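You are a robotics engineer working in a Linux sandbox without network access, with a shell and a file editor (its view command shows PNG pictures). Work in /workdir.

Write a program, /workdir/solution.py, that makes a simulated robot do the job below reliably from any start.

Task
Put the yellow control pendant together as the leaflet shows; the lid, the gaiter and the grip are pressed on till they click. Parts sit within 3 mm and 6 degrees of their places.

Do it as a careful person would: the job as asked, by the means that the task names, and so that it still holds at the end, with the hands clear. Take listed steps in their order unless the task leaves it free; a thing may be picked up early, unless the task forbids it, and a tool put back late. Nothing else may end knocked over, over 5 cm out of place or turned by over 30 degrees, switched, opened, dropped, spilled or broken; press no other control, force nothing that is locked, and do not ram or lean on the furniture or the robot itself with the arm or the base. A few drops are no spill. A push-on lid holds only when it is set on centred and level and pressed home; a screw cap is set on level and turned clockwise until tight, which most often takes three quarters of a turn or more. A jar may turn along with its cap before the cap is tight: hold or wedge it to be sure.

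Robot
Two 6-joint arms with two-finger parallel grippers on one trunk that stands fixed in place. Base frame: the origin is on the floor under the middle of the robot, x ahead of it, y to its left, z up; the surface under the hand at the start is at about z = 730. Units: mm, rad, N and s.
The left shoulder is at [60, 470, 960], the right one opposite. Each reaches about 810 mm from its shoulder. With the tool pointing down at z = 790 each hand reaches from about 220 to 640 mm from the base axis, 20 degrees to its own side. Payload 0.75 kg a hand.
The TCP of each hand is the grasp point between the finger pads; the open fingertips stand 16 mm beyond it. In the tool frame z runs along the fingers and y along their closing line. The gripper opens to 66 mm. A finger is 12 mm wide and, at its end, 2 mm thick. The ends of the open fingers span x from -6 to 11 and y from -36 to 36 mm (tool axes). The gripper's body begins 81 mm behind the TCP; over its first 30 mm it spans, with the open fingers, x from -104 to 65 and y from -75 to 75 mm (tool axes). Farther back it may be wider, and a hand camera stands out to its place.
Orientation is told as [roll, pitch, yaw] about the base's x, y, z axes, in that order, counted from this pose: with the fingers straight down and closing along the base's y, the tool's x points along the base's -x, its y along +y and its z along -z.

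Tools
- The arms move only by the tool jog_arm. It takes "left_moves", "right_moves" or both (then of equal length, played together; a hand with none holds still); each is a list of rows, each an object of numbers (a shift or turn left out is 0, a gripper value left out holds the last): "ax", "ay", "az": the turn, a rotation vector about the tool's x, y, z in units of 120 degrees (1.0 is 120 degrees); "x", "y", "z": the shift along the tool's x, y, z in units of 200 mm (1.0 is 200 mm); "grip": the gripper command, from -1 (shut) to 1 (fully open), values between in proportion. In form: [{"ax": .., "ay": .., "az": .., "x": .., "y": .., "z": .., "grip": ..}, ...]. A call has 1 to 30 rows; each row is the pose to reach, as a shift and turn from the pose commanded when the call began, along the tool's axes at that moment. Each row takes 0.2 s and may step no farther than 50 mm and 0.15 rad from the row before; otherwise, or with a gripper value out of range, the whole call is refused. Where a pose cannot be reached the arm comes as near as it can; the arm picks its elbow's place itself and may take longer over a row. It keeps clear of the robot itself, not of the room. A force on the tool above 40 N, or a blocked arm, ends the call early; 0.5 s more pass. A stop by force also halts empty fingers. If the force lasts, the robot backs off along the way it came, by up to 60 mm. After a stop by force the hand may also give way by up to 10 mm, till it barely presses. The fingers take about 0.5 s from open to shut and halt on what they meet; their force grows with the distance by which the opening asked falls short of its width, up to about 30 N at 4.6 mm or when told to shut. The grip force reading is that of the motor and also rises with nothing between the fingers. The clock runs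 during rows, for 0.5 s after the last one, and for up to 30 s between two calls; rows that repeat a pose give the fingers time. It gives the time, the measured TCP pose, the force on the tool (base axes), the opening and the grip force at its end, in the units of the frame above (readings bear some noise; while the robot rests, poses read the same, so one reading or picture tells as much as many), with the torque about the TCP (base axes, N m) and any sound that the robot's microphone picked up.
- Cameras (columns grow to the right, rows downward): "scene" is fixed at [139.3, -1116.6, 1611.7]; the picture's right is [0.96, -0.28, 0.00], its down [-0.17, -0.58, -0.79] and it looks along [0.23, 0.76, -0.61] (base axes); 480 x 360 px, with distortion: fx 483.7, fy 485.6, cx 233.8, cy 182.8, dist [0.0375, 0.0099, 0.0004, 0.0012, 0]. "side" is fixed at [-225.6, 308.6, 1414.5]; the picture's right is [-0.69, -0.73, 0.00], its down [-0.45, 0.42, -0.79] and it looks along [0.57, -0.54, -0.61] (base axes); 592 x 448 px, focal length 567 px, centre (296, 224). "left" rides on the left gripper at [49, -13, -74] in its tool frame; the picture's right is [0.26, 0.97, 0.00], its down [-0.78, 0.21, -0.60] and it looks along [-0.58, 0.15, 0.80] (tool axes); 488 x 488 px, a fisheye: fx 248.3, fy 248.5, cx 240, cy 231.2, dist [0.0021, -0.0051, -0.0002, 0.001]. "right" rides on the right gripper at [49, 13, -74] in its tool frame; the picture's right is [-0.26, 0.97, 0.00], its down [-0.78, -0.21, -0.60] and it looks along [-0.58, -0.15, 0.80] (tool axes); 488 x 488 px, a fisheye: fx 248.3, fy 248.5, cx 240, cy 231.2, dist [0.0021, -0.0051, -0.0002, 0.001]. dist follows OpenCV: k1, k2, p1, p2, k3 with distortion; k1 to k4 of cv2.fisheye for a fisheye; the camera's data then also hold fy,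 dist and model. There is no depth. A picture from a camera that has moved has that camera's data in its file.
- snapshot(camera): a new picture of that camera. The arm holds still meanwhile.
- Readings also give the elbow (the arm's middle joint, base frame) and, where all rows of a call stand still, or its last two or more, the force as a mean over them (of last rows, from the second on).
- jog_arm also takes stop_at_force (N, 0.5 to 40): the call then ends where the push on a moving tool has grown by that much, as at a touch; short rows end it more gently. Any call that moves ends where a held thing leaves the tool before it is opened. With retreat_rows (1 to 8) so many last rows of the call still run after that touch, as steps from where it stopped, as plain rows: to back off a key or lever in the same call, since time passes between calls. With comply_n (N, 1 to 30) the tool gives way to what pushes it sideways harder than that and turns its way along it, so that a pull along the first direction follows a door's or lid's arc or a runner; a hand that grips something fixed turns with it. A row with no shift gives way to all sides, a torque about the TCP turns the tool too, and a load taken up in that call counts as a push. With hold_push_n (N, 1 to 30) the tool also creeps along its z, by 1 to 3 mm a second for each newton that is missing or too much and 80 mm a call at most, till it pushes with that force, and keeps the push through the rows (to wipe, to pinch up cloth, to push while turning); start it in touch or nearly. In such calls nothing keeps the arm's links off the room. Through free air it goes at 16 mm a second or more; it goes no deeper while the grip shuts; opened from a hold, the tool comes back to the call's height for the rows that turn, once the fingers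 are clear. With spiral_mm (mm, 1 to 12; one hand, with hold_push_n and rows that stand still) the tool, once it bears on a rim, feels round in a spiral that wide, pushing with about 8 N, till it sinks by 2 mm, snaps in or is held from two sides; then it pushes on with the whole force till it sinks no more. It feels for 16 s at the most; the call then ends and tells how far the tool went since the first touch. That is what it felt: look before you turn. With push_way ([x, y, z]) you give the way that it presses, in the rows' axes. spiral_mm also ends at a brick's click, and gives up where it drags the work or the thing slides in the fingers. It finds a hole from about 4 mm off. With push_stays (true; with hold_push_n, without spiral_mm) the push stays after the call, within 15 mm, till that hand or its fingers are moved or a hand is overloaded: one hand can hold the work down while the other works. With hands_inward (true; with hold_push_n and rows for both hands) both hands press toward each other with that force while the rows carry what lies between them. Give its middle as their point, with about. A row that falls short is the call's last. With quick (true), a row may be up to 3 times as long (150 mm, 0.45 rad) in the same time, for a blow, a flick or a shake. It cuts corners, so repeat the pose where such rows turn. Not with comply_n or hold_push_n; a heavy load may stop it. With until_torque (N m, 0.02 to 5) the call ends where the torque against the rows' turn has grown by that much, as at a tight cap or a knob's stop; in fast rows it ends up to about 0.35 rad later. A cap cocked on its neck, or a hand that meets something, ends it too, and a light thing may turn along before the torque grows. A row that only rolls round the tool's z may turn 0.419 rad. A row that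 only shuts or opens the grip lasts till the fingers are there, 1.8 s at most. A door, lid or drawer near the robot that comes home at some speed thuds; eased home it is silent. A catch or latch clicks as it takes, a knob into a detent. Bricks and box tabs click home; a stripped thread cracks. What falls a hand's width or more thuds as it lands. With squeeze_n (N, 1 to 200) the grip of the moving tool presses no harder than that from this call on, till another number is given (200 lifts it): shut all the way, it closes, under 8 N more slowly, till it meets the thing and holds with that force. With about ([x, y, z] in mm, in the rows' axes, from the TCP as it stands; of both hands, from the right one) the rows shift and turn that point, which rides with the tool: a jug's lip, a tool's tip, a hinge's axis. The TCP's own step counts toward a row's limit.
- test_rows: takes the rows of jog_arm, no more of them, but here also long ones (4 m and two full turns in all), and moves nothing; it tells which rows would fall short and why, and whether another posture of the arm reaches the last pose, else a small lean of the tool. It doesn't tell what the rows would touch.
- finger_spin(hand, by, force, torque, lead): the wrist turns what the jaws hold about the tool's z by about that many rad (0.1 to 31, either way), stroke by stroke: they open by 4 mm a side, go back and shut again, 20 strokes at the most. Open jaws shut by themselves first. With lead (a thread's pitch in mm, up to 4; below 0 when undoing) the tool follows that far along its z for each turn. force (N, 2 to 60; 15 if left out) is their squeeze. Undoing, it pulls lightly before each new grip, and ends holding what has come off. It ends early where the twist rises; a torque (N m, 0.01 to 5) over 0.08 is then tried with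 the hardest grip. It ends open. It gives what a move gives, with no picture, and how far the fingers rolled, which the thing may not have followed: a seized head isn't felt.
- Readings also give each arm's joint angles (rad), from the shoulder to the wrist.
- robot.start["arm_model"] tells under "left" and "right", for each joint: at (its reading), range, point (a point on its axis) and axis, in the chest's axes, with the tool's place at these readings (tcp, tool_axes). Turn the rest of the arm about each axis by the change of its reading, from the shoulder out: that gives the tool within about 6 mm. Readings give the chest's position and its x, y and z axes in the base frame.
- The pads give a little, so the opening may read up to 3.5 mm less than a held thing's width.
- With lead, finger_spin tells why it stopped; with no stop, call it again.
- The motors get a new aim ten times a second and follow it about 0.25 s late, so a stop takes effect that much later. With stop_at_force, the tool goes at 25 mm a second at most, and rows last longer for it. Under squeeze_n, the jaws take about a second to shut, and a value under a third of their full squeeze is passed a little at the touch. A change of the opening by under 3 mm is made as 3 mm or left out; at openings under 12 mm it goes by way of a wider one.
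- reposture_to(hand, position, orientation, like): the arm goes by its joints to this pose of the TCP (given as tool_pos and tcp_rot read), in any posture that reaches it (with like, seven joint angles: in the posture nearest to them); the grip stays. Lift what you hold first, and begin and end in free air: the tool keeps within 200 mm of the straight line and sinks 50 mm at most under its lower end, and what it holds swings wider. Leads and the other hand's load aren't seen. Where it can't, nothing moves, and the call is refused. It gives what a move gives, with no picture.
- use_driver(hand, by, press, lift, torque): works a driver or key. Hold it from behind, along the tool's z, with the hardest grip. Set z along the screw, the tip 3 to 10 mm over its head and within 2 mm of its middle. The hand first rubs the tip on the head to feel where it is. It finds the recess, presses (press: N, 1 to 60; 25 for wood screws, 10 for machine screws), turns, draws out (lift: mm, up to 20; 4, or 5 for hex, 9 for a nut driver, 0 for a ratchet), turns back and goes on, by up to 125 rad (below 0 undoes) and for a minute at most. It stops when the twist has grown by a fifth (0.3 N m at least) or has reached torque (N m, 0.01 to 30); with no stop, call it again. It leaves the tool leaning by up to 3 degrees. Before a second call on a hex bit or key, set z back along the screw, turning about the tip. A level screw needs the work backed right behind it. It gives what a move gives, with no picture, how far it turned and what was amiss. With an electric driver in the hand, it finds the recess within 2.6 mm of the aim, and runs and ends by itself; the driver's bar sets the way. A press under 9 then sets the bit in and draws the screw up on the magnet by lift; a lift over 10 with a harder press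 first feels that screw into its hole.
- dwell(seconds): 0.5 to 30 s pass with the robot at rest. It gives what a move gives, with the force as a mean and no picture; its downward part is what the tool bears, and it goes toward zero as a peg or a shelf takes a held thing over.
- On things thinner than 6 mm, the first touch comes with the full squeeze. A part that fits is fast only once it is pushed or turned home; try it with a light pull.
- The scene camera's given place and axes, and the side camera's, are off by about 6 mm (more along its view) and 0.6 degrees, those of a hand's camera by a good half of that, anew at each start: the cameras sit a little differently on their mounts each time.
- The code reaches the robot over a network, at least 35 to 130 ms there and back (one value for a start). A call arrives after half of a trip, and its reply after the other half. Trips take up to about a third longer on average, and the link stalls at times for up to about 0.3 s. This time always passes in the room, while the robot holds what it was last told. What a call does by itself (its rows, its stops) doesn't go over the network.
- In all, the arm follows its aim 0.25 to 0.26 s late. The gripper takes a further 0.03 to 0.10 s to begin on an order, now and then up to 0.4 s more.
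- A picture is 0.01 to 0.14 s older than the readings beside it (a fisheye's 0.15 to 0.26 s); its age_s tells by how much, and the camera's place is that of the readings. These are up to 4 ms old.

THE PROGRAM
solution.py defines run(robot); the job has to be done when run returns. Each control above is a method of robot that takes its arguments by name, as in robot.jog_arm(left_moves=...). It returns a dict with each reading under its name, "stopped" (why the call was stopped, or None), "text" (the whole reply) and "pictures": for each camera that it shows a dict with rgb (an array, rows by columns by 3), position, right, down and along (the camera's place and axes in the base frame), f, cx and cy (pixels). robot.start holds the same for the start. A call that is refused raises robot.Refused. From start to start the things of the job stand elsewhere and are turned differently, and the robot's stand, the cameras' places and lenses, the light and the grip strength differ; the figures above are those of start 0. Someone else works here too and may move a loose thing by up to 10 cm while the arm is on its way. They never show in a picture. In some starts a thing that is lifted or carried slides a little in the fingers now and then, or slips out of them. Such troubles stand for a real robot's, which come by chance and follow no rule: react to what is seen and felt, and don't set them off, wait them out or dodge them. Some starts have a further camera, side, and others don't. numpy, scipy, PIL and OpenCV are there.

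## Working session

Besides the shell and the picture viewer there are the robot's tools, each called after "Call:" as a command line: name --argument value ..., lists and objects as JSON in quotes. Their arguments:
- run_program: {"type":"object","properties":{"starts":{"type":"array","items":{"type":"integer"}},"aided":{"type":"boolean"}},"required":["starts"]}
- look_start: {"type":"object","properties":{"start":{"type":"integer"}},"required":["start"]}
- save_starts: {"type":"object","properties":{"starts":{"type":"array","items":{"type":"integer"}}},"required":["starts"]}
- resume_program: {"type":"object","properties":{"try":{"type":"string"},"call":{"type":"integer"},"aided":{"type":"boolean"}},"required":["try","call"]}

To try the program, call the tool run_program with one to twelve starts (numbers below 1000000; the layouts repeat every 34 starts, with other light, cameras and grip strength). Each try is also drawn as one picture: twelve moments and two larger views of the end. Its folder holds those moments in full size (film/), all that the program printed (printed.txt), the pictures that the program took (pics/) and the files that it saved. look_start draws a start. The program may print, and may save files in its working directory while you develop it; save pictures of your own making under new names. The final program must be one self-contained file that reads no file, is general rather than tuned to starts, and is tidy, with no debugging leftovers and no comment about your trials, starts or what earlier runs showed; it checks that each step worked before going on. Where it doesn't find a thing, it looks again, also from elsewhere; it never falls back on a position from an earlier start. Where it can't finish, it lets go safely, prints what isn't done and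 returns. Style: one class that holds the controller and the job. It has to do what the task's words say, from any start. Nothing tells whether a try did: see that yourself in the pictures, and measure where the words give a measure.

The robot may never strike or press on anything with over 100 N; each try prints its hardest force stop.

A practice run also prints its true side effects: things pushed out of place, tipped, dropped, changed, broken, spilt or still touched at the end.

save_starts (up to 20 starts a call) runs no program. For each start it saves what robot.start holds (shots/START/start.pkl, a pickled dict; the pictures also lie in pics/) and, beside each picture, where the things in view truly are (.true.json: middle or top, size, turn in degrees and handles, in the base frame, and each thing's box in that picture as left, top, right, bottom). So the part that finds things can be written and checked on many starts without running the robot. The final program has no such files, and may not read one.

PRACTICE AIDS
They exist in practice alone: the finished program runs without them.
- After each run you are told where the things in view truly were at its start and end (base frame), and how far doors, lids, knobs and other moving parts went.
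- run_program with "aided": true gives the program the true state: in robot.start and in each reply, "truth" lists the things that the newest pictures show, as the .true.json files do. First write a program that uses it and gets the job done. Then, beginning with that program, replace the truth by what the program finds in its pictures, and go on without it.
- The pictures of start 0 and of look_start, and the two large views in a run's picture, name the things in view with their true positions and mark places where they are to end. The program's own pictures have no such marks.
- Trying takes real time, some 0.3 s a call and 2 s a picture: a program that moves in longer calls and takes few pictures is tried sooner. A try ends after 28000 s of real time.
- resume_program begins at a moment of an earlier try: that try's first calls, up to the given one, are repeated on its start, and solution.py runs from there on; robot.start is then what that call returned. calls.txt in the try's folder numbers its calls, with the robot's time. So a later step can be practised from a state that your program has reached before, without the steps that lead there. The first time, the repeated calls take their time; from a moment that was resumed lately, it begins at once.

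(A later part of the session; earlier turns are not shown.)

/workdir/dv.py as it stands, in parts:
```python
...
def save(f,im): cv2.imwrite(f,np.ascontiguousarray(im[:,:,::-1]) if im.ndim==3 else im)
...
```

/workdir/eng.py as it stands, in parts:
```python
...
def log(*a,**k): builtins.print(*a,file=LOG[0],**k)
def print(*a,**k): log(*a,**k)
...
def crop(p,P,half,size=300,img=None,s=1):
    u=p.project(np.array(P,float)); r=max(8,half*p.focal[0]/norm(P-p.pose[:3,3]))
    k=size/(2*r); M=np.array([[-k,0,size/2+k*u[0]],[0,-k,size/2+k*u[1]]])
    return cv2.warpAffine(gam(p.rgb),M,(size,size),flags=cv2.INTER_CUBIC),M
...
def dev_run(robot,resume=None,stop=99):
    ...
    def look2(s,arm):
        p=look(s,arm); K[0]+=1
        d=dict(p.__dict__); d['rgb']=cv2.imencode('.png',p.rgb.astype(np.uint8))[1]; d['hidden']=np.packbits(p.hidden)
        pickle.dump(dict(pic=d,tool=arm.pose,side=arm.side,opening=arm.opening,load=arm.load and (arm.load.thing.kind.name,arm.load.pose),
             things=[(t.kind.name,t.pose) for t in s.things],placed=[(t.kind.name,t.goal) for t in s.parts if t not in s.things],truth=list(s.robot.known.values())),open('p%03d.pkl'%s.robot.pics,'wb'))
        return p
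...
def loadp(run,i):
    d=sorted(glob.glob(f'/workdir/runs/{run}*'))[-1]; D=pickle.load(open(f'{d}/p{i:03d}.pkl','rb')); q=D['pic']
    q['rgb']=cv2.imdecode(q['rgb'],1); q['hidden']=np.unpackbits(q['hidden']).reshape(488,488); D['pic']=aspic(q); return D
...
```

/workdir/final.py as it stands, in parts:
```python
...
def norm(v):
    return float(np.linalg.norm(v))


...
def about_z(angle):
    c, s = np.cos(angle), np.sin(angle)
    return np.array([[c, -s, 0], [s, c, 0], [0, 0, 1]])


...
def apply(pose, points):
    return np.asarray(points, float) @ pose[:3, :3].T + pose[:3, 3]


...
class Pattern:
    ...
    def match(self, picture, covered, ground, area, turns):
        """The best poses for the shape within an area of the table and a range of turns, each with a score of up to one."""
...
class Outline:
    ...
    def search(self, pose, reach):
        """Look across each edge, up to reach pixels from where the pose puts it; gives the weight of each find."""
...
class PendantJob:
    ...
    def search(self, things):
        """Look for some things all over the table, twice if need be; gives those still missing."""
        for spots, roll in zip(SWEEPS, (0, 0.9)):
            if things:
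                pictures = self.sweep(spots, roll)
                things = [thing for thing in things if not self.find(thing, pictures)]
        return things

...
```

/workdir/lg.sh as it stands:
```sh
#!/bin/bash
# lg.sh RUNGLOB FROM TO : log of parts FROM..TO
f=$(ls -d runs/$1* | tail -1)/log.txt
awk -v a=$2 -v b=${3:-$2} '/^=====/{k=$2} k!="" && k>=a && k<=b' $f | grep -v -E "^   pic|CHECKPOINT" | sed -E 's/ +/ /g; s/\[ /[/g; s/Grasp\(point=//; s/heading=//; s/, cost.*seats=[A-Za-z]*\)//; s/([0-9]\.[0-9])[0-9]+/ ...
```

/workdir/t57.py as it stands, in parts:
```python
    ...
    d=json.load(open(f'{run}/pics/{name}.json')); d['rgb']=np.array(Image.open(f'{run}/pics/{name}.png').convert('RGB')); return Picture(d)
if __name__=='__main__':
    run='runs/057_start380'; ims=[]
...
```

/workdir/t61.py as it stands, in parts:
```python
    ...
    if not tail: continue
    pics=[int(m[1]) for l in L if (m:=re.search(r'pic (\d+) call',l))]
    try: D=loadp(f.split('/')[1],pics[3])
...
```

Call:
run_program --starts '[405,406,407,408,409,410,411,412,413,414,415,416]' --aided true

```text
start 405: the program ran to its end; ended at 1132 s after 663 calls; force stops 0; side effects: none; picture: runs/064_start405/film.png
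truly, at the start (base frame, mm): pendant case middle [447.0, -97.0, 754.0], turned -91.0 degrees; slot grommet middle [321.0, -154.0, 739.0], turned -179.0 degrees; damper ring middle [365.0, -363.0, 736.0], turned 56.0 degrees; slot grommet middle [492.0, -258.0, 739.0], turned -160.0 degrees; damper ring middle [280.0, -85.0, 736.0], turned -78.0 degrees; joystick board middle [593.0, 215.0, 767.0], turned -92.0 degrees; rubber keypad middle [496.0, -447.0, 744.0], turned 97.0 degrees; lid gasket middle [518.0, 150.0, 744.0], turned -98.0 degrees; clamp collar middle [326.0, -268.0, 734.0], turned 134.0 degrees; pendant lid middle [300.0, 146.0, 738.0], turned 98.0 degrees; stick gaiter middle [431.0, -329.0, 747.0], turned -22.0 degrees; stick grip middle [567.0, -92.0, 743.0], turned 103.0 degrees; wooden board rest middle [481.0, 155.0, 736.0], turned -98.0 degrees; pendant leaflet middle [707.0, -101.0, 863.0], turned -93.0 degrees
truly, at the end (base frame, mm): pendant case middle [446.0, -98.0, 754.0], turned -90.0 degrees; slot grommet middle [447.0, -7.0, 765.0], turned -91.0 degrees; damper ring middle [446.0, -159.0, 752.0], turned 26.0 degrees; slot grommet middle [445.0, -188.0, 765.0], turned 89.0 degrees; damper ring middle [446.0, -36.0, 752.0], turned 5.0 degrees; joystick board middle [446.0, -98.0, 795.0], turned -90.0 degrees; rubber keypad middle [446.0, -73.0, 774.0], turned -90.0 degrees; lid gasket middle [446.0, -97.0, 776.0], turned 89.0 degrees; clamp collar middle [445.0, -133.0, 791.0], turned -77.0 degrees; pendant lid middle [446.0, -98.0, 779.0], turned -90.0 degrees; stick gaiter middle [446.0, -133.0, 800.0], turned 108.0 degrees; stick grip middle [446.0, -133.0, 832.0], turned 45.0 degrees; wooden board rest middle [480.0, 156.0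, 736.0], turned -98.0 degrees
truly, parts that move: stapler arm turns from 0 (shut) to 9 (open) degrees: -0 at the start, -0 to -0 on the way, -0 at the end
The pendant is put together. cpu 90

start 406: the program ran to its end; ended at 1154 s after 666 calls; force stops 0; side effects: none; picture: runs/064_start406/film.png
truly, at the start (base frame, mm): pendant case middle [528.0, -186.0, 754.0], turned -93.0 degrees; slot grommet middle [401.0, -419.0, 739.0], turned 180.0 degrees; damper ring middle [359.0, -244.0, 736.0], turned -149.0 degrees; slot grommet middle [323.0, -343.0, 739.0], turned 144.0 degrees; damper ring middle [332.0, -404.0, 736.0], turned 13.0 degrees; joystick board middle [422.0, -81.0, 767.0], turned 77.0 degrees; rubber keypad middle [482.0, -396.0, 744.0], turned 102.0 degrees; lid gasket middle [534.0, 93.0, 744.0], turned -84.0 degrees; clamp collar middle [339.0, -129.0, 734.0], turned -119.0 degrees; pendant lid middle [288.0, 28.0, 738.0], turned 84.0 degrees; stick gaiter middle [410.0, -336.0, 747.0], turned 21.0 degrees; stick grip middle [364.0, 73.0, 743.0], turned -25.0 degrees; wooden board rest middle [496.0, 89.0, 736.0], turned -84.0 degrees
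truly, at the end (base frame, mm): pendant case middle [528.0, -186.0, 754.0], turned -93.0 degrees; slot grommet middle [532.0, -96.0, 765.0], turned -93.0 degrees; damper ring middle [525.0, -247.0, 752.0], turned -77.0 degrees; slot grommet middle [524.0, -275.0, 765.0], turned 88.0 degrees; damper ring middle [531.0, -123.0, 752.0], turned 125.0 degrees; joystick board middle [528.0, -185.0, 795.0], turned -93.0 degrees; rubber keypad middle [529.0, -160.0, 774.0], turned -93.0 degrees; lid gasket middle [528.0, -185.0, 776.0], turned -93.0 degrees; clamp collar middle [526.0, -221.0, 791.0], turned -16.0 degrees; pendant lid middle [528.0, -186.0, 779.0], turned -93.0 degrees; stick gaiter middle [526.0, -221.0, 800.0], turned 20.0 degrees; stick grip middle [526.0, -220.0, 832.0], turned -162.0 degrees; wooden board rest middle [494.0, 89.0, 736.0], turned -84.0 degrees
[806.2] the lid has slid too far in the fingers
The pendant is put together. cpu 122

start 407: the program ran to its end; ended at 1266 s after 722 calls; force stops 0; side effects: none; picture: runs/064_start407/film.png
truly, at the start (base frame, mm): pendant case middle [408.0, -111.0, 754.0], turned -93.0 degrees; slot grommet middle [239.0, -114.0, 739.0], turned 133.0 degrees; damper ring middle [537.0, -177.0, 736.0], turned 165.0 degrees; slot grommet middle [306.0, -428.0, 739.0], turned 41.0 degrees; damper ring middle [224.0, -303.0, 736.0], turned -118.0 degrees; joystick board middle [371.0, 144.0, 779.0], turned -73.0 degrees; rubber keypad middle [510.0, -252.0, 744.0], turned 9.0 degrees; lid gasket middle [453.0, 117.0, 744.0], turned -90.0 degrees; clamp collar middle [512.0, -76.0, 734.0], turned 71.0 degrees; pendant lid middle [256.0, 42.0, 738.0], turned -109.0 degrees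; stick gaiter middle [424.0, -340.0, 747.0], turned 49.0 degrees; stick grip middle [379.0, -268.0, 743.0], turned -154.0 degrees; wooden board rest middle [415.0, 117.0, 736.0], turned -90.0 degrees; pendant leaflet middle [686.0, -70.0, 863.0], turned -83.0 degrees
truly, at the end (base frame, mm): pendant case middle [408.0, -111.0, 754.0], turned -93.0 degrees; slot grommet middle [404.0, -201.0, 765.0], turned -93.0 degrees; slot grommet middle [412.0, -21.0, 765.0], turned -93.0 degrees; damper ring middle [405.0, -173.0, 752.0], turned 59.0 degrees; joystick board middle [408.0, -112.0, 795.0], turned -93.0 degrees; rubber keypad middle [410.0, -87.0, 774.0], turned -93.0 degrees; lid gasket middle [408.0, -111.0, 776.0], turned 87.0 degrees; clamp collar middle [406.0, -147.0, 791.0], turned -62.0 degrees; pendant lid middle [408.0, -111.0, 779.0], turned -93.0 degrees; stick gaiter middle [406.0, -146.0, 800.0], turned 48.0 degrees; stick grip middle [406.0, -147.0, 832.0], turned 113.0 degrees; wooden board rest middle [414.0, 117.0, 736.0], turned -90.0 degrees
[124.0] the slot grommet slipped out of the fingers
[181.0] the slot grommet slipped out of the fingers
The pendant is put together. cpu 108

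start 408: the program ran to its end; ended at 1353 s after 734 calls; force stops 0; side effects: none; picture: runs/064_start408/film.png
truly, at the start (base frame, mm): pendant case middle [457.0, -210.0, 754.0], turned -91.0 degrees; slot grommet middle [482.0, -45.0, 739.0], turned 117.0 degrees; damper ring middle [422.0, -397.0, 736.0], turned 44.0 degrees; slot grommet middle [324.0, -331.0, 739.0], turned -62.0 degrees; damper ring middle [335.0, -393.0, 736.0], turned 25.0 degrees; joystick board middle [613.0, 96.0, 771.0], turned -99.0 degrees; rubber keypad middle [557.0, -278.0, 744.0], turned 163.0 degrees; lid gasket middle [545.0, 58.0, 744.0], turned -93.0 degrees; clamp collar middle [305.0, -183.0, 734.0], turned -87.0 degrees; pendant lid middle [341.0, 84.0, 738.0], turned -71.0 degrees; stick gaiter middle [503.0, -376.0, 747.0], turned 86.0 degrees; stick grip middle [372.0, -192.0, 743.0], turned 31.0 degrees; wooden board rest middle [507.0, 60.0, 736.0], turned -93.0 degrees; pendant leaflet middle [746.0, -259.0, 863.0], turned -82.0 degrees
truly, at the end (base frame, mm): pendant case middle [457.0, -210.0, 754.0], turned -91.0 degrees; slot grommet middle [459.0, -119.0, 765.0], turned 89.0 degrees; damper ring middle [458.0, -147.0, 752.0], turned -59.0 degrees; slot grommet middle [455.0, -300.0, 765.0], turned -91.0 degrees; damper ring middle [455.0, -272.0, 752.0], turned 98.0 degrees; joystick board middle [457.0, -210.0, 795.0], turned -92.0 degrees; rubber keypad middle [457.0, -185.0, 774.0], turned -92.0 degrees; lid gasket middle [456.0, -209.0, 776.0], turned -91.0 degrees; clamp collar middle [455.0, -245.0, 791.0], turned -109.0 degrees; pendant lid middle [457.0, -210.0, 779.0], turned -91.0 degrees; stick gaiter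 middle [456.0, -245.0, 800.0], turned 127.0 degrees; stick grip middle [456.0, -245.0, 832.0], turned -70.0 degrees; wooden board rest middle [505.0, 61.0, 736.0], turned -93.0 degrees; pendant leaflet middle [746.0, -259.0, 863.0], turned -82.0 degrees
truly, parts that move: stapler arm turns from 0 (shut) to 9 (open) degrees: -0 at the start, -0 to -0 on the way, -0 at the end
[1022.9] the lid has slid too far in the fingers
The pendant is put together. cpu 138

start 409: the program ran to its end; ended at 1509 s after 815 calls; force stops 0; side effects: none; picture: runs/064_start409/film.png
truly, at the start (base frame, mm): pendant case middle [422.0, -137.0, 754.0], turned -88.0 degrees; slot grommet middle [538.0, -35.0, 739.0], turned -10.0 degrees; damper ring middle [467.0, -327.0, 736.0], turned 80.0 degrees; slot grommet middle [344.0, -366.0, 739.0], turned -177.0 degrees; damper ring middle [546.0, -383.0, 736.0], turned -89.0 degrees; joystick board middle [383.0, 105.0, 778.0], turned 113.0 degrees; rubber keypad middle [472.0, -463.0, 744.0], turned 76.0 degrees; lid gasket middle [509.0, 106.0, 744.0], turned -82.0 degrees; clamp collar middle [322.0, -99.0, 734.0], turned 81.0 degrees; pendant lid middle [230.0, 62.0, 738.0], turned -91.0 degrees; stick gaiter middle [526.0, -201.0, 747.0], turned -99.0 degrees; stick grip middle [247.0, -153.0, 743.0], turned 177.0 degrees; wooden board rest middle [471.0, 101.0, 736.0], turned -82.0 degrees; pendant leaflet middle [668.0, -139.0, 863.0], turned -90.0 degrees; mould leaflet middle [640.0, -741.0, 863.0], turned 0.0 degrees; jig leaflet middle [45.0, -741.0, 863.0], turned 0.0 degrees
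truly, at the end (base frame, mm): pendant case middle [422.0, -137.0, 754.0], turned -88.0 degrees; slot grommet middle [425.0, -228.0, 765.0], turned 92.0 degrees; damper ring middle [425.0, -199.0, 752.0], turned 149.0 degrees; slot grommet middle [419.0, -47.0, 765.0], turned 91.0 degrees; damper ring middle [420.0, -75.0, 752.0], turned 19.0 degrees; joystick board middle [422.0, -138.0, 795.0], turned -88.0 degrees; rubber keypad middle [421.0, -113.0, 774.0], turned -88.0 degrees; lid gasket middle [423.0, -138.0, 776.0], turned 92.0 degrees; clamp collar middle [424.0, -173.0, 791.0], turned -59.0 degrees; pendant lid middle [422.0, -137.0, 779.0], turned -88.0 degrees; stick gaiter middle [423.0, -172.0, 800.0], turned -74.0 degrees; stick grip middle [423.0, -173.0, 832.0], turned 152.0 degrees; wooden board rest middle [471.0, 101.0, 736.0], turned -82.0 degrees; pendant leaflet middle [668.0, -139.0, 863.0], turned -90.0 degrees
[129.8] the slot grommet slipped out of the fingers
[180.0] the slot grommet slipped out of the fingers
[969.9] the gasket lies askew
[999.2] the gasket has slid too far in the fingers
[1180.9] the lid slipped out of the fingers
The pendant is put together. cpu 161

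start 410: the program ran to its end; ended at 1094 s after 616 calls; force stops 0; side effects: none; picture: runs/064_start410/film.png
truly, at the start (base frame, mm): pendant case middle [520.0, -110.0, 754.0], turned -90.0 degrees; slot grommet middle [612.0, -73.0, 739.0], turned -49.0 degrees; damper ring middle [651.0, -321.0, 736.0], turned -82.0 degrees; slot grommet middle [359.0, -303.0, 739.0], turned -10.0 degrees; damper ring middle [670.0, -241.0, 736.0], turned 45.0 degrees; joystick board middle [497.0, 220.0, 778.0], turned 75.0 degrees; rubber keypad middle [540.0, -267.0, 744.0], turned 120.0 degrees; lid gasket middle [570.0, 138.0, 744.0], turned -108.0 degrees; clamp collar middle [361.0, -60.0, 734.0], turned 62.0 degrees; pendant lid middle [330.0, 95.0, 738.0], turned -92.0 degrees; stick gaiter middle [499.0, -431.0, 747.0], turned 147.0 degrees; stick grip middle [569.0, -460.0, 743.0], turned 162.0 degrees; wooden board rest middle [533.0, 149.0, 736.0], turned -108.0 degrees; pendant leaflet middle [747.0, 7.0, 863.0], turned -88.0 degrees
truly, at the end (base frame, mm): pendant case middle [520.0, -110.0, 754.0], turned -90.0 degrees; slot grommet middle [520.0, -20.0, 765.0], turned -90.0 degrees; damper ring middle [520.0, -48.0, 752.0], turned -114.0 degrees; slot grommet middle [520.0, -200.0, 765.0], turned -90.0 degrees; damper ring middle [519.0, -172.0, 752.0], turned 83.0 degrees; joystick board middle [519.0, -110.0, 795.0], turned -90.0 degrees; rubber keypad middle [519.0, -85.0, 774.0], turned 90.0 degrees; lid gasket middle [520.0, -110.0, 776.0], turned 90.0 degrees; clamp collar middle [519.0, -146.0, 791.0], turned -43.0 degrees; pendant lid middle [520.0, -110.0, 779.0], turned -90.0 degrees; stick gaiter middle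 [520.0, -145.0, 800.0], turned 55.0 degrees; stick grip middle [519.0, -145.0, 832.0], turned 68.0 degrees; wooden board rest middle [533.0, 149.0, 736.0], turned -107.0 degrees
The pendant is put together. cpu 105

start 411: the program ran to its end; ended at 1041 s after 620 calls; force stops 0; side effects: none; picture: runs/064_start411/film.png
truly, at the start (base frame, mm): pendant case middle [397.0, -133.0, 754.0], turned 79.0 degrees; slot grommet middle [232.0, -75.0, 739.0], turned 63.0 degrees; damper ring middle [543.0, -108.0, 736.0], turned -109.0 degrees; slot grommet middle [370.0, -303.0, 739.0], turned 173.0 degrees; damper ring middle [249.0, -380.0, 736.0], turned -106.0 degrees; joystick board middle [408.0, 211.0, 780.0], turned 90.0 degrees; rubber keypad middle [499.0, -441.0, 744.0], turned 5.0 degrees; lid gasket middle [477.0, 165.0, 744.0], turned -88.0 degrees; clamp collar middle [273.0, -214.0, 734.0], turned -78.0 degrees; pendant lid middle [263.0, 131.0, 738.0], turned -69.0 degrees; stick gaiter middle [507.0, -233.0, 747.0], turned 98.0 degrees; stick grip middle [456.0, -361.0, 743.0], turned 155.0 degrees; wooden board rest middle [439.0, 163.0, 736.0], turned -88.0 degrees; pendant leaflet middle [708.0, -39.0, 863.0], turned -103.0 degrees
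truly, at the end (base frame, mm): pendant case middle [397.0, -133.0, 754.0], turned 79.0 degrees; slot grommet middle [380.0, -222.0, 765.0], turned -101.0 degrees; damper ring middle [409.0, -72.0, 752.0], turned -138.0 degrees; slot grommet middle [414.0, -45.0, 765.0], turned 79.0 degrees; damper ring middle [386.0, -195.0, 752.0], turned -122.0 degrees; joystick board middle [397.0, -133.0, 795.0], turned 79.0 degrees; rubber keypad middle [392.0, -157.0, 774.0], turned 79.0 degrees; lid gasket middle [397.0, -134.0, 776.0], turned 79.0 degrees; clamp collar middle [404.0, -98.0, 791.0], turned -104.0 degrees; pendant lid middle [397.0, -133.0, 779.0], turned 79.0 degrees; stick gaiter middle [404.0, -99.0, 800.0], turned 137.0 degrees; stick grip middle [404.0, -99.0, 832.0], turned -123.0 degrees; wooden board rest middle [437.0, 164.0, 736.0], turned -88.0 degrees
The pendant is put together. cpu 107

start 412: the program ran to its end; ended at 989 s after 578 calls; force stops 0; side effects: none; picture: runs/064_start412/film.png
truly, at the start (base frame, mm): pendant case middle [449.0, -123.0, 754.0], turned 113.0 degrees; slot grommet middle [247.0, -259.0, 739.0], turned 48.0 degrees; damper ring middle [306.0, -55.0, 736.0], turned 170.0 degrees; slot grommet middle [409.0, -381.0, 739.0], turned 22.0 degrees; damper ring middle [509.0, -398.0, 736.0], turned -25.0 degrees; joystick board middle [476.0, 271.0, 773.0], turned -96.0 degrees; rubber keypad middle [397.0, -326.0, 744.0], turned -170.0 degrees; lid gasket middle [508.0, 151.0, 744.0], turned -115.0 degrees; clamp collar middle [333.0, -407.0, 734.0], turned -60.0 degrees; pendant lid middle [267.0, 94.0, 738.0], turned -94.0 degrees; stick gaiter middle [530.0, -313.0, 747.0],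 turned 83.0 degrees; stick grip middle [310.0, -98.0, 743.0], turned 42.0 degrees; wooden board rest middle [473.0, 167.0, 736.0], turned -115.0 degrees; pendant leaflet middle [689.0, -212.0, 863.0], turned -86.0 degrees
truly, at the end (base frame, mm): pendant case middle [449.0, -123.0, 754.0], turned 113.0 degrees; slot grommet middle [413.0, -40.0, 765.0], turned -66.0 degrees; damper ring middle [425.0, -66.0, 752.0], turned 77.0 degrees; slot grommet middle [484.0, -206.0, 765.0], turned 113.0 degrees; damper ring middle [473.0, -180.0, 752.0], turned 77.0 degrees; joystick board middle [449.0, -123.0, 795.0], turned 113.0 degrees; rubber keypad middle [459.0, -146.0, 774.0], turned -66.0 degrees; lid gasket middle [449.0, -123.0, 776.0], turned -67.0 degrees; clamp collar middle [435.0, -90.0, 791.0], turned 120.0 degrees; pendant lid middle [449.0, -123.0, 779.0], turned 113.0 degrees; stick gaiter middle [435.0, -91.0, 800.0], turned 171.0 degrees; stick grip middle [435.0, -90.0, 832.0], turned 155.0 degrees; wooden board rest middle [474.0, 168.0, 736.0], turned -115.0 degrees; pendant leaflet middle [689.0, -212.0, 863.0], turned -86.0 degrees
[212.6] the slot grommet slipped out of the fingers
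[620.4] the gasket slipped out of the fingers
The pendant is put together. cpu 99

start 413: the program ran to its end; ended at 1060 s after 618 calls; force stops 0; side effects: none; picture: runs/064_start413/film.png
truly, at the start (base frame, mm): pendant case middle [425.0, -109.0, 754.0], turned -84.0 degrees; slot grommet middle [248.0, -89.0, 739.0], turned -80.0 degrees; damper ring middle [530.0, -33.0, 736.0], turned 19.0 degrees; slot grommet middle [535.0, -402.0, 739.0], turned 159.0 degrees; damper ring middle [458.0, -337.0, 736.0], turned 106.0 degrees; joystick board middle [418.0, 246.0, 775.0], turned -110.0 degrees; rubber keypad middle [484.0, -285.0, 744.0], turned 82.0 degrees; lid gasket middle [491.0, 156.0, 744.0], turned -95.0 degrees; clamp collar middle [287.0, -282.0, 734.0], turned -159.0 degrees; pendant lid middle [272.0, 114.0, 738.0], turned -101.0 degrees; stick gaiter middle [281.0, -378.0, 747.0], turned 31.0 degrees; stick grip middle [360.0, -328.0, 743.0], turned -24.0 degrees; wooden board rest middle [453.0, 159.0, 736.0], turned -95.0 degrees; pendant leaflet middle [674.0, -130.0, 863.0], turned -87.0 degrees
truly, at the end (base frame, mm): pendant case middle [425.0, -109.0, 754.0], turned -84.0 degrees; slot grommet middle [415.0, -19.0, 765.0], turned 96.0 degrees; damper ring middle [432.0, -171.0, 752.0], turned -50.0 degrees; slot grommet middle [434.0, -198.0, 765.0], turned 97.0 degrees; damper ring middle [418.0, -47.0, 752.0], turned 12.0 degrees; joystick board middle [425.0, -109.0, 795.0], turned -84.0 degrees; rubber keypad middle [423.0, -85.0, 774.0], turned -84.0 degrees; lid gasket middle [425.0, -109.0, 776.0], turned -84.0 degrees; clamp collar middle [429.0, -144.0, 791.0], turned 134.0 degrees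; pendant lid middle [425.0, -109.0, 779.0], turned -84.0 degrees; stick gaiter middle [429.0, -144.0, 800.0], turned -34.0 degrees; stick grip middle [428.0, -144.0, 832.0], turned -107.0 degrees; wooden board rest middle [451.0, 160.0, 736.0], turned -95.0 degrees; pendant leaflet middle [674.0, -130.0, 863.0], turned -87.0 degrees
The pendant is put together. cpu 92

start 414: the program ran to its end; ended at 1166 s after 646 calls; force stops 0; side effects: none; picture: runs/064_start414/film.png
truly, at the start (base frame, mm): pendant case middle [431.0, -195.0, 754.0], turned 85.0 degrees; slot grommet middle [250.0, -368.0, 739.0], turned 121.0 degrees; damper ring middle [400.0, -361.0, 736.0], turned -55.0 degrees; slot grommet middle [222.0, -207.0, 739.0], turned 16.0 degrees; damper ring middle [265.0, -162.0, 736.0], turned 91.0 degrees; joystick board middle [357.0, 89.0, 779.0], turned -103.0 degrees; rubber keypad middle [461.0, -394.0, 744.0], turned 45.0 degrees; lid gasket middle [438.0, 70.0, 744.0], turned -103.0 degrees; clamp collar middle [203.0, -116.0, 734.0], turned 163.0 degrees; pendant lid middle [273.0, 95.0, 738.0], turned 91.0 degrees; stick gaiter middle [324.0, -142.0, 747.0], turned 133.0 degrees; stick grip middle [237.0, -318.0, 743.0], turned -26.0 degrees; wooden board rest middle [401.0, 79.0, 736.0], turned -103.0 degrees; pendant leaflet middle [660.0, -205.0, 863.0], turned -76.0 degrees
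truly, at the end (base frame, mm): pendant case middle [431.0, -195.0, 754.0], turned 85.0 degrees; slot grommet middle [439.0, -105.0, 765.0], turned 85.0 degrees; damper ring middle [437.0, -133.0, 752.0], turned 36.0 degrees; slot grommet middle [423.0, -284.0, 765.0], turned 84.0 degrees; damper ring middle [426.0, -257.0, 752.0], turned 121.0 degrees; joystick board middle [431.0, -195.0, 795.0], turned 85.0 degrees; rubber keypad middle [429.0, -219.0, 774.0], turned 85.0 degrees; lid gasket middle [431.0, -195.0, 776.0], turned -95.0 degrees; clamp collar middle [434.0, -161.0, 791.0], turned 129.0 degrees; pendant lid middle [431.0, -195.0, 779.0], turned 85.0 degrees; stick gaiter middle [434.0, -160.0, 800.0], turned -110.0 degrees; stick grip middle [434.0, -160.0, 832.0], turned 154.0 degrees; wooden board rest middle [400.0, 79.0, 736.0], turned -103.0 degrees; pendant leaflet middle [660.0, -205.0, 863.0], turned -76.0 degrees
[255.1] the slot grommet slipped out of the fingers
[518.3] the joystick board has slid too far in the fingers
The pendant is put together. cpu 149

start 415: the program ran to its end; ended at 1187 s after 638 calls; force stops 0; side effects: none; picture: runs/064_start415/film.png
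truly, at the start (base frame, mm): pendant case middle [429.0, -76.0, 754.0], turned -4.0 degrees; slot grommet middle [350.0, -382.0, 739.0], turned -72.0 degrees; damper ring middle [449.0, -186.0, 736.0], turned 13.0 degrees; slot grommet middle [407.0, -417.0, 739.0], turned -112.0 degrees; damper ring middle [558.0, -213.0, 736.0], turned 148.0 degrees; joystick board middle [420.0, 123.0, 779.0], turned -97.0 degrees; rubber keypad middle [296.0, -266.0, 744.0], turned 75.0 degrees; lid gasket middle [503.0, 113.0, 744.0], turned -97.0 degrees; clamp collar middle [472.0, -402.0, 734.0], turned -170.0 degrees; pendant lid middle [309.0, 120.0, 738.0], turned -83.0 degrees; stick gaiter middle [510.0, -289.0, 747.0], turned 4.0 degrees; stick grip middle [501.0, -169.0, 743.0], turned -29.0 degrees; wooden board rest middle [465.0, 118.0, 736.0], turned -97.0 degrees; pendant leaflet middle [742.0, -140.0, 863.0], turned -85.0 degrees
truly, at the end (base frame, mm): pendant case middle [429.0, -76.0, 754.0], turned -4.0 degrees; slot grommet middle [339.0, -70.0, 765.0], turned -4.0 degrees; damper ring middle [367.0, -72.0, 752.0], turned -155.0 degrees; slot grommet middle [519.0, -83.0, 765.0], turned 176.0 degrees; damper ring middle [491.0, -81.0, 752.0], turned -131.0 degrees; joystick board middle [430.0, -76.0, 795.0], turned -4.0 degrees; rubber keypad middle [405.0, -74.0, 774.0], turned -4.0 degrees; lid gasket middle [429.0, -76.0, 776.0], turned 176.0 degrees; clamp collar middle [463.0, -79.0, 791.0], turned 105.0 degrees; pendant lid middle [429.0, -76.0, 779.0], turned -4.0 degrees; stick gaiter middle [464.0, -79.0, 800.0], turned -6.0 degrees; stick grip middle [465.0, -79.0, 832.0], turned -157.0 degrees; wooden board rest middle [463.0, 118.0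, 736.0], turned -97.0 degrees
[680.0] the gasket slipped out of the fingers
The pendant is put together. cpu 134

start 416: the program ran to its end; ended at 1057 s after 609 calls; force stops 0; side effects: none; picture: runs/064_start416/film.png
truly, at the start (base frame, mm): pendant case middle [482.0, -182.0, 754.0], turned -91.0 degrees; slot grommet middle [578.0, -265.0, 739.0], turned -47.0 degrees; damper ring middle [335.0, -304.0, 736.0], turned 8.0 degrees; slot grommet middle [285.0, -390.0, 739.0], turned -132.0 degrees; damper ring middle [601.0, -418.0, 736.0], turned 58.0 degrees; joystick board middle [475.0, 192.0, 775.0], turned -102.0 degrees; rubber keypad middle [379.0, -386.0, 744.0], turned -90.0 degrees; lid gasket middle [566.0, 107.0, 744.0], turned -89.0 degrees; clamp collar middle [309.0, -68.0, 734.0], turned -158.0 degrees; pendant lid middle [373.0, 94.0, 738.0], turned -95.0 degrees; stick gaiter middle [318.0, -199.0, 747.0], turned 102.0 degrees; stick grip middle [275.0, 26.0, 743.0], turned 114.0 degrees; wooden board rest middle [528.0, 107.0, 736.0], turned -89.0 degrees
truly, at the end (base frame, mm): pendant case middle [482.0, -182.0, 754.0], turned -91.0 degrees; slot grommet middle [484.0, -91.0, 765.0], turned -91.0 degrees; damper ring middle [481.0, -244.0, 752.0], turned -37.0 degrees; slot grommet middle [481.0, -272.0, 765.0], turned 89.0 degrees; damper ring middle [483.0, -119.0, 752.0], turned 66.0 degrees; joystick board middle [482.0, -181.0, 795.0], turned -91.0 degrees; rubber keypad middle [483.0, -157.0, 774.0], turned 89.0 degrees; lid gasket middle [482.0, -182.0, 776.0], turned 89.0 degrees; clamp collar middle [483.0, -217.0, 791.0], turned -174.0 degrees; pendant lid middle [482.0, -182.0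, 779.0], turned -91.0 degrees; stick gaiter middle [482.0, -217.0, 800.0], turned 156.0 degrees; stick grip middle [482.0, -216.0, 832.0], turned 81.0 degrees; wooden board rest middle [526.0, 108.0, 736.0], turned -89.0 degrees
The pendant is put together. cpu 110
```

```bash
cd /workdir; cp final.py solution.py; python t63.py | grep "^064" | awk 'NR<=14'; ./lg.sh 064_start407 0 0 | head -50
```

```text
064_start407 slot gr right (0, 0, 4.5) 15 10.0 seat op 13.4 gf 19.9 dz -0.78 fz 1.03 slip (3.1, 832)
064_start407 slot gr right (0, 0, 9) 24 34.7 spot op 22.4 gf 18.5 dz 0.32 fz 1.19 slip (1.6, 778)
064_start409 slot gr right (0, 0, 4.5) 15 0.00875 seat op 13.4 gf 19.8 dz -0.96 fz 0.43 slip (3.5, 842)
064_start409 slot gr right (0, 0, 4.5) 15 9.98 seat op 13.4 gf 19.3 dz -0.06 fz 2.78 slip (4.5, 839)
064_start409 lid right (0, 0, 4.3) 54 0.0 seat op 53.4 gf 33.0 dz 0.07 fz 2.56 slip (5.6, 885)
064_start412 slot gr right (0, 0, 8.5) 15 26.0 seat op 13.4 gf 18.7 dz -0.33 fz 0.55 slip (13.6, 808)
064_start412 gasket right (0, 0, 0.5) 54 10.0 seat op 25.3 gf 8.0 dz -1.13 fz 1.7 slip (5.2, 859)
064_start414 slot gr right (0, 0, 4.5) 15 10.0 seat op 13.5 gf 19.3 dz -0.55 fz 0.44 slip (4.3, 843)
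064_start415 gasket left (0, 0, 0.5) 54 18.7 spot op 25.2 gf 8.4 dz -3.09 fz 0.99 slip (3.6, 836)
064_start409 (0, 0, 0. 54 tilt 0 seat op 53.4 gf 9.4 dz -3.05 fz 0.45 
064_start411 (0, 0, 0. 54 tilt 0 seat op 25.3 gf 9.2 dz 0.16 fz 1.18 
064_start409 (0, 0, 0. 54 tilt 1 seat op 53.4 gf 9.0 dz -3.6 fz 1.44 
064_start413 (0, 0, 0. 54 tilt 0 seat op 26.1 gf 8.1 dz -1.5 fz 3.22 
064_start408 (0, 0, 0. 54 tilt 0 seat op 25.7 gf 7.9 dz -1.5 fz 4.0 
===== 0 slot grommet cpu 25
[82.6] PLAN slot grommet right -0.2 (0, 0, 4.5) 15 10 None
[82.6] travel right [315.8 -429.2 788.3] 1 30.0
[106.5] locate slot grommet 0.7 0.7 [0.9 0.6 0.5 0.1 0.3 -9.1]
[116.5] at grasp [-0.0 1.1 -0.3] [-1.1 0.4 1.1]
[118.1] closed 13.4 19.9 [0.5 1.8 -0.7] [-1.2 -0.2 1.0]
[119.5] load 0.9 True [0.0 -0.4 0.0 6.7 -0.2 4.2] 13.4
[119.5] travel right [411.4 -18.0 811.9] 2 30.0
 STOP 57 stopped in row 4 (right hand): the held thing left the tool; the commanded pose is now the measured one
 WIDTH 57 right 13.4 -> 0.0 5.2 t 121.2
[121.2] SLIP slot grommet [317.7 -428.1 831.5]
[124.0] TROUBLE the slot grommet slipped out of the fingers TRUE [101.8 -168.6 -25.8] yaw 46 tilt 0 at [239.0, -114.0, 739.0]
[124.0] travel right [290.4 -441.5 936.1] 1 30.0
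 MOVED slot grommet [301.0, -429.0, 766.0] 41.0 1 -> [262.0, -440.0, 737.0] -84.0 90
[127.3] suspect slot grommet 0.9 0.9 err [8. 2. 0.] yaw 87 tilt 90/90
[127.3] travel right [263.0 -492.3 815.7] 1 30.0
[134.7] travel right [275.0 -409.6 819.9] 1 30.0
[140.4] travel right [255.8 -460.0 825.9] 1 30.0
[144.2] examine slot grommet 0.9 err [8. 2. 3.] yaw -29 tilt 88/90
[144.2] travel right [280.1 -103.8 936.1] 1 30.0
[155.1] PLAN slot grommet right 2.1 (0, 0, 9) 24 34.7 (array([299.4 , -80.3]), 18)
[155.1] travel right [269.0 -429.3 782.8] 1 30.0
[160.4] locate slot grommet 0.9 0.9 [-0.3 -0.7 0.5 -2.6 -0.2 0.1]
[175.0] at grasp [-0.0 0.7 0.7 ] [-1.5 -0.4 0.7]
[176.6] closed 22.4 18.5 [1.4 1. 0.3] [-0.8 -0.3 1.1]
 STOP 81 stopped in row 4 (right hand): the held thing left the tool; the commanded pose is now the measured one
 WIDTH 81 right 22.4 -> 0.0 0.1 t 178.2
[178.2] SLIP slot grommet [267.3 -428.5 778.1]
[181.0] TROUBLE the slot grommet slipped out of the fingers TRUE [101.8 -168.6 -25.8] yaw 46 tilt 0 at [239.0, -114.0, 739.0]
[181.0] travel right [240.2 -442.4 936.1] 1 30.0
 MOVED slot grommet [262.0, -440.0, 737.0] -84.0 90 -> [260.0, -429.0, 739.0] 97.0 180
[186.1] suspect slot grommet 0.9 0.8 err [7. 2. -0.] yaw 1 tilt 0/180
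[186.1] travel right [263.9 -473.1 808.2] 1 30.0
[193.1] travel right [268.0 -389.7 812.4] 1 30.0
[198.8] travel right [253.7 -441.6 818.5] 1 30.0
[202.8] examine slot grommet 0.9 err [8. 2. 0.] yaw 0 tilt 0/180
[202.8] PLAN slot grommet right -0.2 (0, 0, 4.5) 15 9.9 None
[202.8] travel right [271.4 -426.0 788.7] 1 30.0
[211.0] locate slot grommet 0.7 0.7 [-0.3 -0.2 -1.3 -0.0 0.4 0.4]
[225.8] at grasp [1.3 0.7 0.4] [-0.5 0.3 0.8]
[227.4] closed 13.4 20.2 [2.2 0.8 -0.1] [-1. -0.1 0.6]
[228.8] load 0.9 True [0.0 -0.1 0.2 4.9 0.0 2.4] 13.4
[228.8] travel right [407.7 -17.9 812.3] 2 30.0
[235.7] load 0.6 True [0.0 -0.1 0.0 -8.0 0.5 -4.2] 13.4
[235.7] locate case 0.7 0.7 [0.0 -1.2 0.1 -0.8 -1.2 -0.0]
[252.4] load 0.5 False [-0.0 0.3 0.4 16.5 -1.4 6.4] 13.4
[252.4] locate case 0.7 0.7 [0.1 0.4 0.2 0.6 -0.8 0.6]
[255.2] lined up [-0.0 -0.0 22.8] [6.1 4.4 2.1]
[256.2] down 20 [-0.0 0.3 19.9] [-0.3 -1.5 0.8] 13.4
[257.2] step 1.1 [0.0 0.6 19.4] [-0.2 -0.9 1.1] 13.4 [4.1 -4.7 -1.7]
```

```bash
cd /workdir; grep -n "SEAT slot\|MOVED slot\|examine slot\|pic [0-9]* " runs/064_start407/log.txt | cut -c1-200 | sed -n 15,62p
```

```text
54:   pic 15 call 34
56:   pic 16 call 36
59:   pic 17 call 39
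61:   pic 18 call 41
63:   pic 19 call 43
65:   pic 20 call 45
83:   pic 21 call 47
87:   pic 22 call 56
95:   MOVED slot grommet [301.0, -429.0, 766.0] 41.0 1 -> [262.0, -440.0, 737.0] -84.0 90
96:   pic 23 call 61
99:   pic 24 call 63
101:   pic 25 call 65
103:   pic 26 call 67
104:[144.2] examine slot grommet 0.924 err [8. 2. 3.] yaw -29 tilt 88/90
106:   pic 27 call 69
109:   pic 28 call 71
118:   MOVED slot grommet [262.0, -440.0, 737.0] -84.0 90 -> [260.0, -429.0, 739.0] 97.0 180
119:   pic 29 call 85
122:   pic 30 call 87
124:   pic 31 call 89
126:   pic 32 call 91
127:[202.8] examine slot grommet 0.91 err [8. 2. 0.] yaw 0 tilt 0/180
130:   pic 33 call 93
134:   pic 34 call 104
137:   pic 35 call 106
140:   pic 36 call 115
152:   pic 37 call 125
157:   pic 38 call 128
161:   pic 39 call 130
165:   pic 40 call 132
170:   pic 41 call 135
183:   pic 42 call 146
186:   pic 43 call 150
188:[311.6] SEAT slot grommet 1 0.664 0.654 [-0.06 -0.03  0.05 -1.67  8.18  4.83] 0.198 TRUE [-0.1 -0.7  0.2] yaw 0 tilt 180 at [412.0, -21.0, 765.0]
190:   pic 44 call 153
192:[319.8] SEAT slot grommet 2 0.761 0.746 [ 0.14 -0.41 -0.6  -9.27  3.7   1.54] 0.449 TRUE [-0.1 -0.7  0.2] yaw 0 tilt 180 at [412.0, -21.0, 765.0]
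197:   pic 45 call 155
201:   pic 46 call 163
204:   pic 47 call 165
207:   pic 48 call 170
227:   pic 49 call 193
237:   pic 50 call 201
240:   pic 51 call 205
242:[396.2] SEAT slot grommet 1 0.685 0.686 [-0.36  0.13  0.16 -1.73  8.17 -0.77] 0.458 TRUE [0.1 0.7 0.2] yaw 0 tilt 0 at [404.0, -201.0, 765.0]
244:   pic 52 call 208
246:[404.6] SEAT slot grommet 2 0.736 0.723 [-0.31  0.13 -0.28 -1.99  4.57 -1.11] 0.35 TRUE [0.1 0.7 0.2] yaw 0 tilt 0 at [404.0, -201.0, 765.0]
256:   pic 53 call 210
261:   pic 54 call 220
```

```bash
cd /workdir; cat > t64.py <<'E'
from eng import *
ims=[]
for i in (21,24,25,26,30,31,32,33,34,43,44,52):
    D=loadp('064_start407',i); p=D['pic']
    G=[t for t in D['truth'] if t['name']=='slot grommet']
    t=min(G,key=lambda t:norm(np.array(t['centre'])-apply(p.pose,[0,0,150])))
    P=np.array(t['centre'],float)
    est=[(n,T) for n,T in D['things'] if n=='slot grommet' and T is not None]
    P=P+([7,2,0] if i<35 else [0,0,0])
    im,M=crop(p,P,24,300); cv2.putText(im,'%d tilt %d'%(i,t['tilt']),(4,16),0,.5,(255,255,0),1); ims.append(im)
    if i==33: builtins.print(t)
dv.save('v/a.png',np.vstack([np.hstack(ims[k:k+4]) for k in (0,4,8)]))
E
python t64.py
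```

```text
{'name': 'slot grommet', 'centre': [260.0, -429.0, 739.0], 'size': [15.0, 24.0, 18.0], 'yaw': 97.0, 'tilt': 180, 'foot_top_z': [730.0, 748.0]}
```

View /workdir/v/a.png

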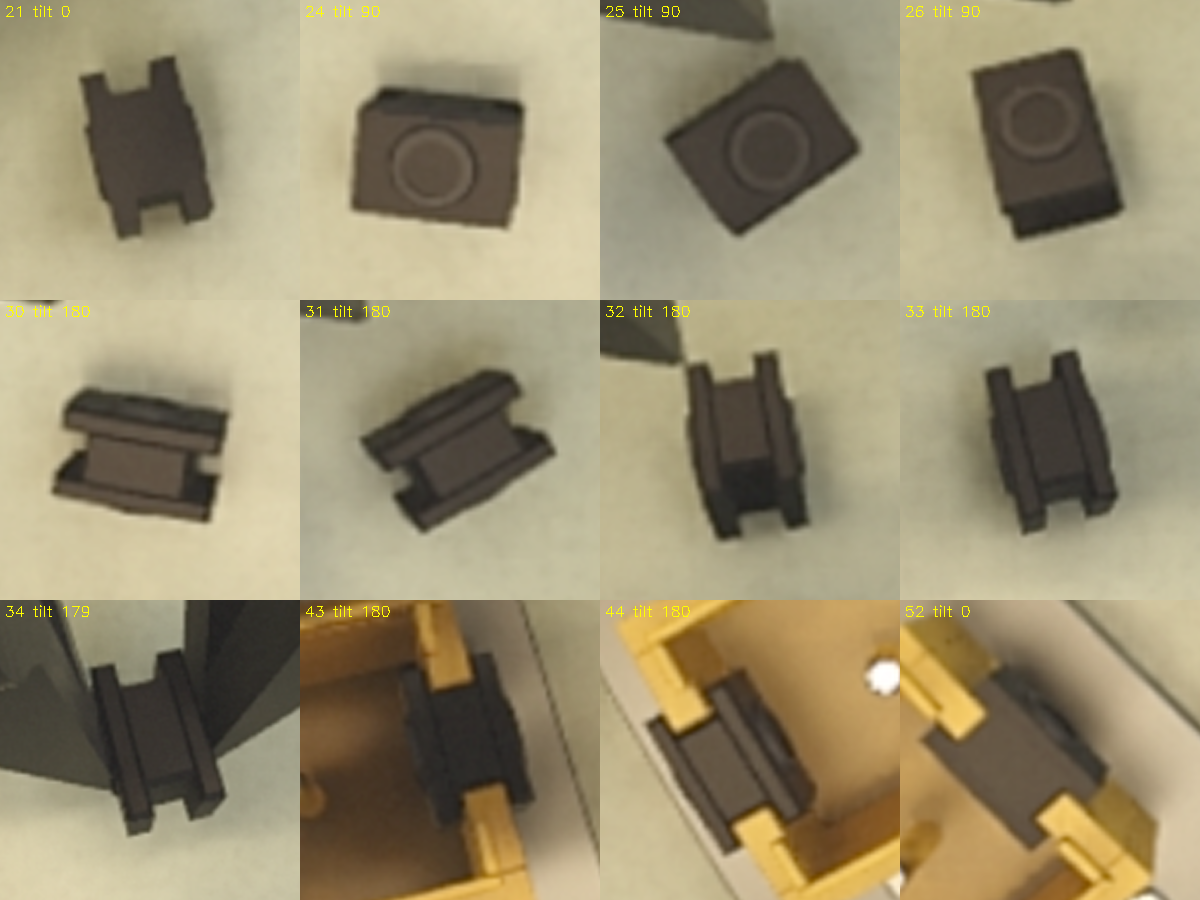

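```bash
cd /workdir; grep -h -o "SEAT [a-z ]* [0-9] .*TRUE.*tilt [0-9]*" runs/*/log.txt | awk '{t=$NF; k=$2; if (t>20) c[k" "t]++} END{for (x in c) print x, c[x]}'; grep -l "SEAT.*tilt 1[5-8][0-9]" runs/*/log.txt; echo; grep -h "examine" runs/*/log.txt | grep -o "examine [a-z ]*[0-9.]* .*" | sed -E 's/examine ([a-z ]*) [0-9.]+ .*tilt ([0-9]+)\/([0-9]+)/\1 est \2 true \3/' | grep est | awk '{e=int(($(NF-2)+22)/45)*45; t=int(($NF+22)/45)*45; c[$1" est "e" true "t]++} END{for (x in c) print x, c[x]}' | sort; ls runs | cut -c1-3 | uniq | tr '\n' ' '
```

```text
slot 179 1
damper 180 6
lid 180 6
gasket 180 3
slot 180 2
damper 176 9
runs/048_start225/log.txt
runs/049_start238/log.txt
runs/049_start249/log.txt
runs/054_start325/log.txt
runs/055_start313/log.txt
runs/055_start315/log.txt
runs/062_start387/log.txt
runs/064_start407/log.txt

collar est 0 true 0 15
damper est 0 true 0 33
damper est 0 true 180 8
damper est 0 true 45 1
damper est 0 true 90 1
damper est 135 true 135 1
damper est 135 true 45 2
damper est 90 true 0 2
damper est 90 true 90 32
gaiter est 0 true 0 17
gaiter est 135 true 135 3
gasket est 0 true 0 31
gasket est 0 true 180 2
gasket est 45 true 135 1
gasket est 45 true 45 1
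grip est 0 true 0 15
grip est 90 true 0 1
grip est 90 true 90 7
joystick est 0 true 0 17
joystick est 45 true 45 4
joystick est 90 true 45 1
keypad est 0 true 0 31
keypad est 0 true 90 5
keypad est 135 true 90 3
keypad est 45 true 45 1
keypad est 90 true 0 5
keypad est 90 true 90 6
lid est 0 true 0 46
lid est 0 true 180 2
lid est 0 true 45 10
lid est 0 true 90 3
lid est 45 true 0 4
lid est 45 true 45 7
lid est 45 true 90 1
slot est 0 true 0 38
slot est 0 true 180 7
slot est 45 true 0 1
slot est 45 true 180 1
slot est 45 true 45 1
slot est 45 true 90 1
slot est 90 true 0 1
slot est 90 true 90 33
003 004 005 006 007 008 009 010 011 012 013 014 015 016 017 018 019 020 021 022 023 024 025 026 027 028 029 037 038 039 047 048 049 050 051 052 053 054 055 056 057 058 059 060 061 062 063 064 
```

```bash
cd /workdir; ls start0/pics shots | head -20; ls shots/0/pics 2>/dev/null; cat shots/0/pics/000_side.true.json | head -c 1500
```

```text
shots:
0
1
10
11
12
13
14
15
16
17
18
19
2
20
21
22
23
24
25
000_left.json
000_left.png
000_left.true.json
000_right.json
000_right.png
000_right.true.json
000_scene.json
000_scene.png
000_scene.true.json
000_side.json
000_side.png
000_side.true.json
{"time_s": 0.0, "things": [{"name": "pendant case", "centre": [457.0, -210.0, 754.0], "size": [220.0, 96.0, 48.0], "yaw": -91.0, "tilt": 0, "foot_top_z": [730.0, 778.0], "box": [182, 190, 303, 270]}, {"name": "slot grommet", "centre": [482.0, -45.0, 739.0], "size": [15.0, 24.0, 18.0], "yaw": 117.0, "tilt": 0, "foot_top_z": [730.0, 748.0], "box": [155, 254, 172, 269]}, {"name": "damper ring", "centre": [422.0, -397.0, 736.0], "size": [16.0, 16.0, 12.0], "yaw": 44.0, "tilt": 0, "foot_top_z": [730.0, 742.0], "box": [321, 195, 329, 204]}, {"name": "slot grommet", "centre": [324.0, -331.0, 739.0], "size":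 [15.0, 24.0, 18.0], "yaw": -62.0, "tilt": 0, "foot_top_z": [730.0, 748.0], "box": [331, 227, 346, 241]}, {"name": "damper ring", "centre": [335.0, -393.0, 736.0], "size": [16.0, 16.0, 12.0], "yaw": 25.0, "tilt": 0, "foot_top_z": [730.0, 742.0], "box": [351, 215, 360, 224]}, {"name": "joystick board", "centre": [613.0, 96.0, 771.0], "size": [142.0, 36.0, 75.0], "yaw": -99.0, "tilt": 21, "foot_top_z": [730.0, 813.0], "box": [79, 250, 99, 263]}, {"name": "rubber keypad", "centre": [557.0, -278.0, 744.0], "size": [46.0, 26.0, 28.0], "yaw": 163.0, "tilt": 0, "foot_top_z": [730.0, 758.0], "box": [229, 181, 249, 204]}, {"name": "lid gasket", "centre": [545.0, 58.0, 744.0], "size": [186.0, 54.0, 4.0], "yaw": -93.0, "tilt": 0, "foot_top_z": [742.0, 746.0], "box": [34, 240, 148, 303]}, {"name": "clamp collar", "centre": [305.0, -183.0, 734.0], "size": [51.0, 51.0, 9.0], "yaw": -87.0, "tilt
```

```bash
cd /workdir; cat > t65.py <<'E'
from eng import *
print=builtins.print
import collections
# all examine events with their three pictures
def events():
    for f in sorted(glob.glob('runs/*/log.txt')):
        last=0
        for l in open(f):
            m=re.match(r'   pic (\d+)',l)
            if m: last=int(m[1])
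            m=re.search(r'examine ([a-z ]*) ([0-9.]+) err (\[.*?\]).*tilt (\d+)/(\d+)',l)
            if m and os.path.exists(f[:-7]+'p%03d.pkl'%last): yield f[5:-8],last,m[1],float(m[2]),int(m[4]),int(m[5]),np.array(m[3].strip('[]').split(),float)
if __name__=='__main__':
    E=list(events()); rows=[]
    for kind,name,half in (('damper ring','damper ring',14),('gasket','lid gasket',22)):
        for want in (180,0):
            ims=[]
            for run,i,k,a,est,true,err in [e for e in E if e[2]==kind and abs(e[5]-want)<10 and e[4]<10 and norm(e[6])<12][:3]:
                for j in (i-1,i):
                    D=loadp(run,j); p=D['pic']
                    t=min([t for t in D['truth'] if t['name']==name],key=lambda t:abs(t['tilt']-want)*10+norm(np.array(t['centre'])-apply(p.pose,[0,0,150])))
                    P=np.array(t['centre'],float)+err
                    if kind=='gasket': P=P+about_z(np.radians(t['yaw']))@[80,15,0]
                    im,M=crop(p,P,half,220); cv2.putText(im,'%s t%d'%(run[:3]+run[-4:],t['tilt']),(4,16),0,.5,(255,255,0),1); ims.append(im)
            rows.append(np.hstack((ims+[np.zeros((220,220,3),np.uint8)]*6)[:6]))
    dv.save('v/a.png',np.vstack(rows))
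E
python t65.py
```

```text
(no output)
```

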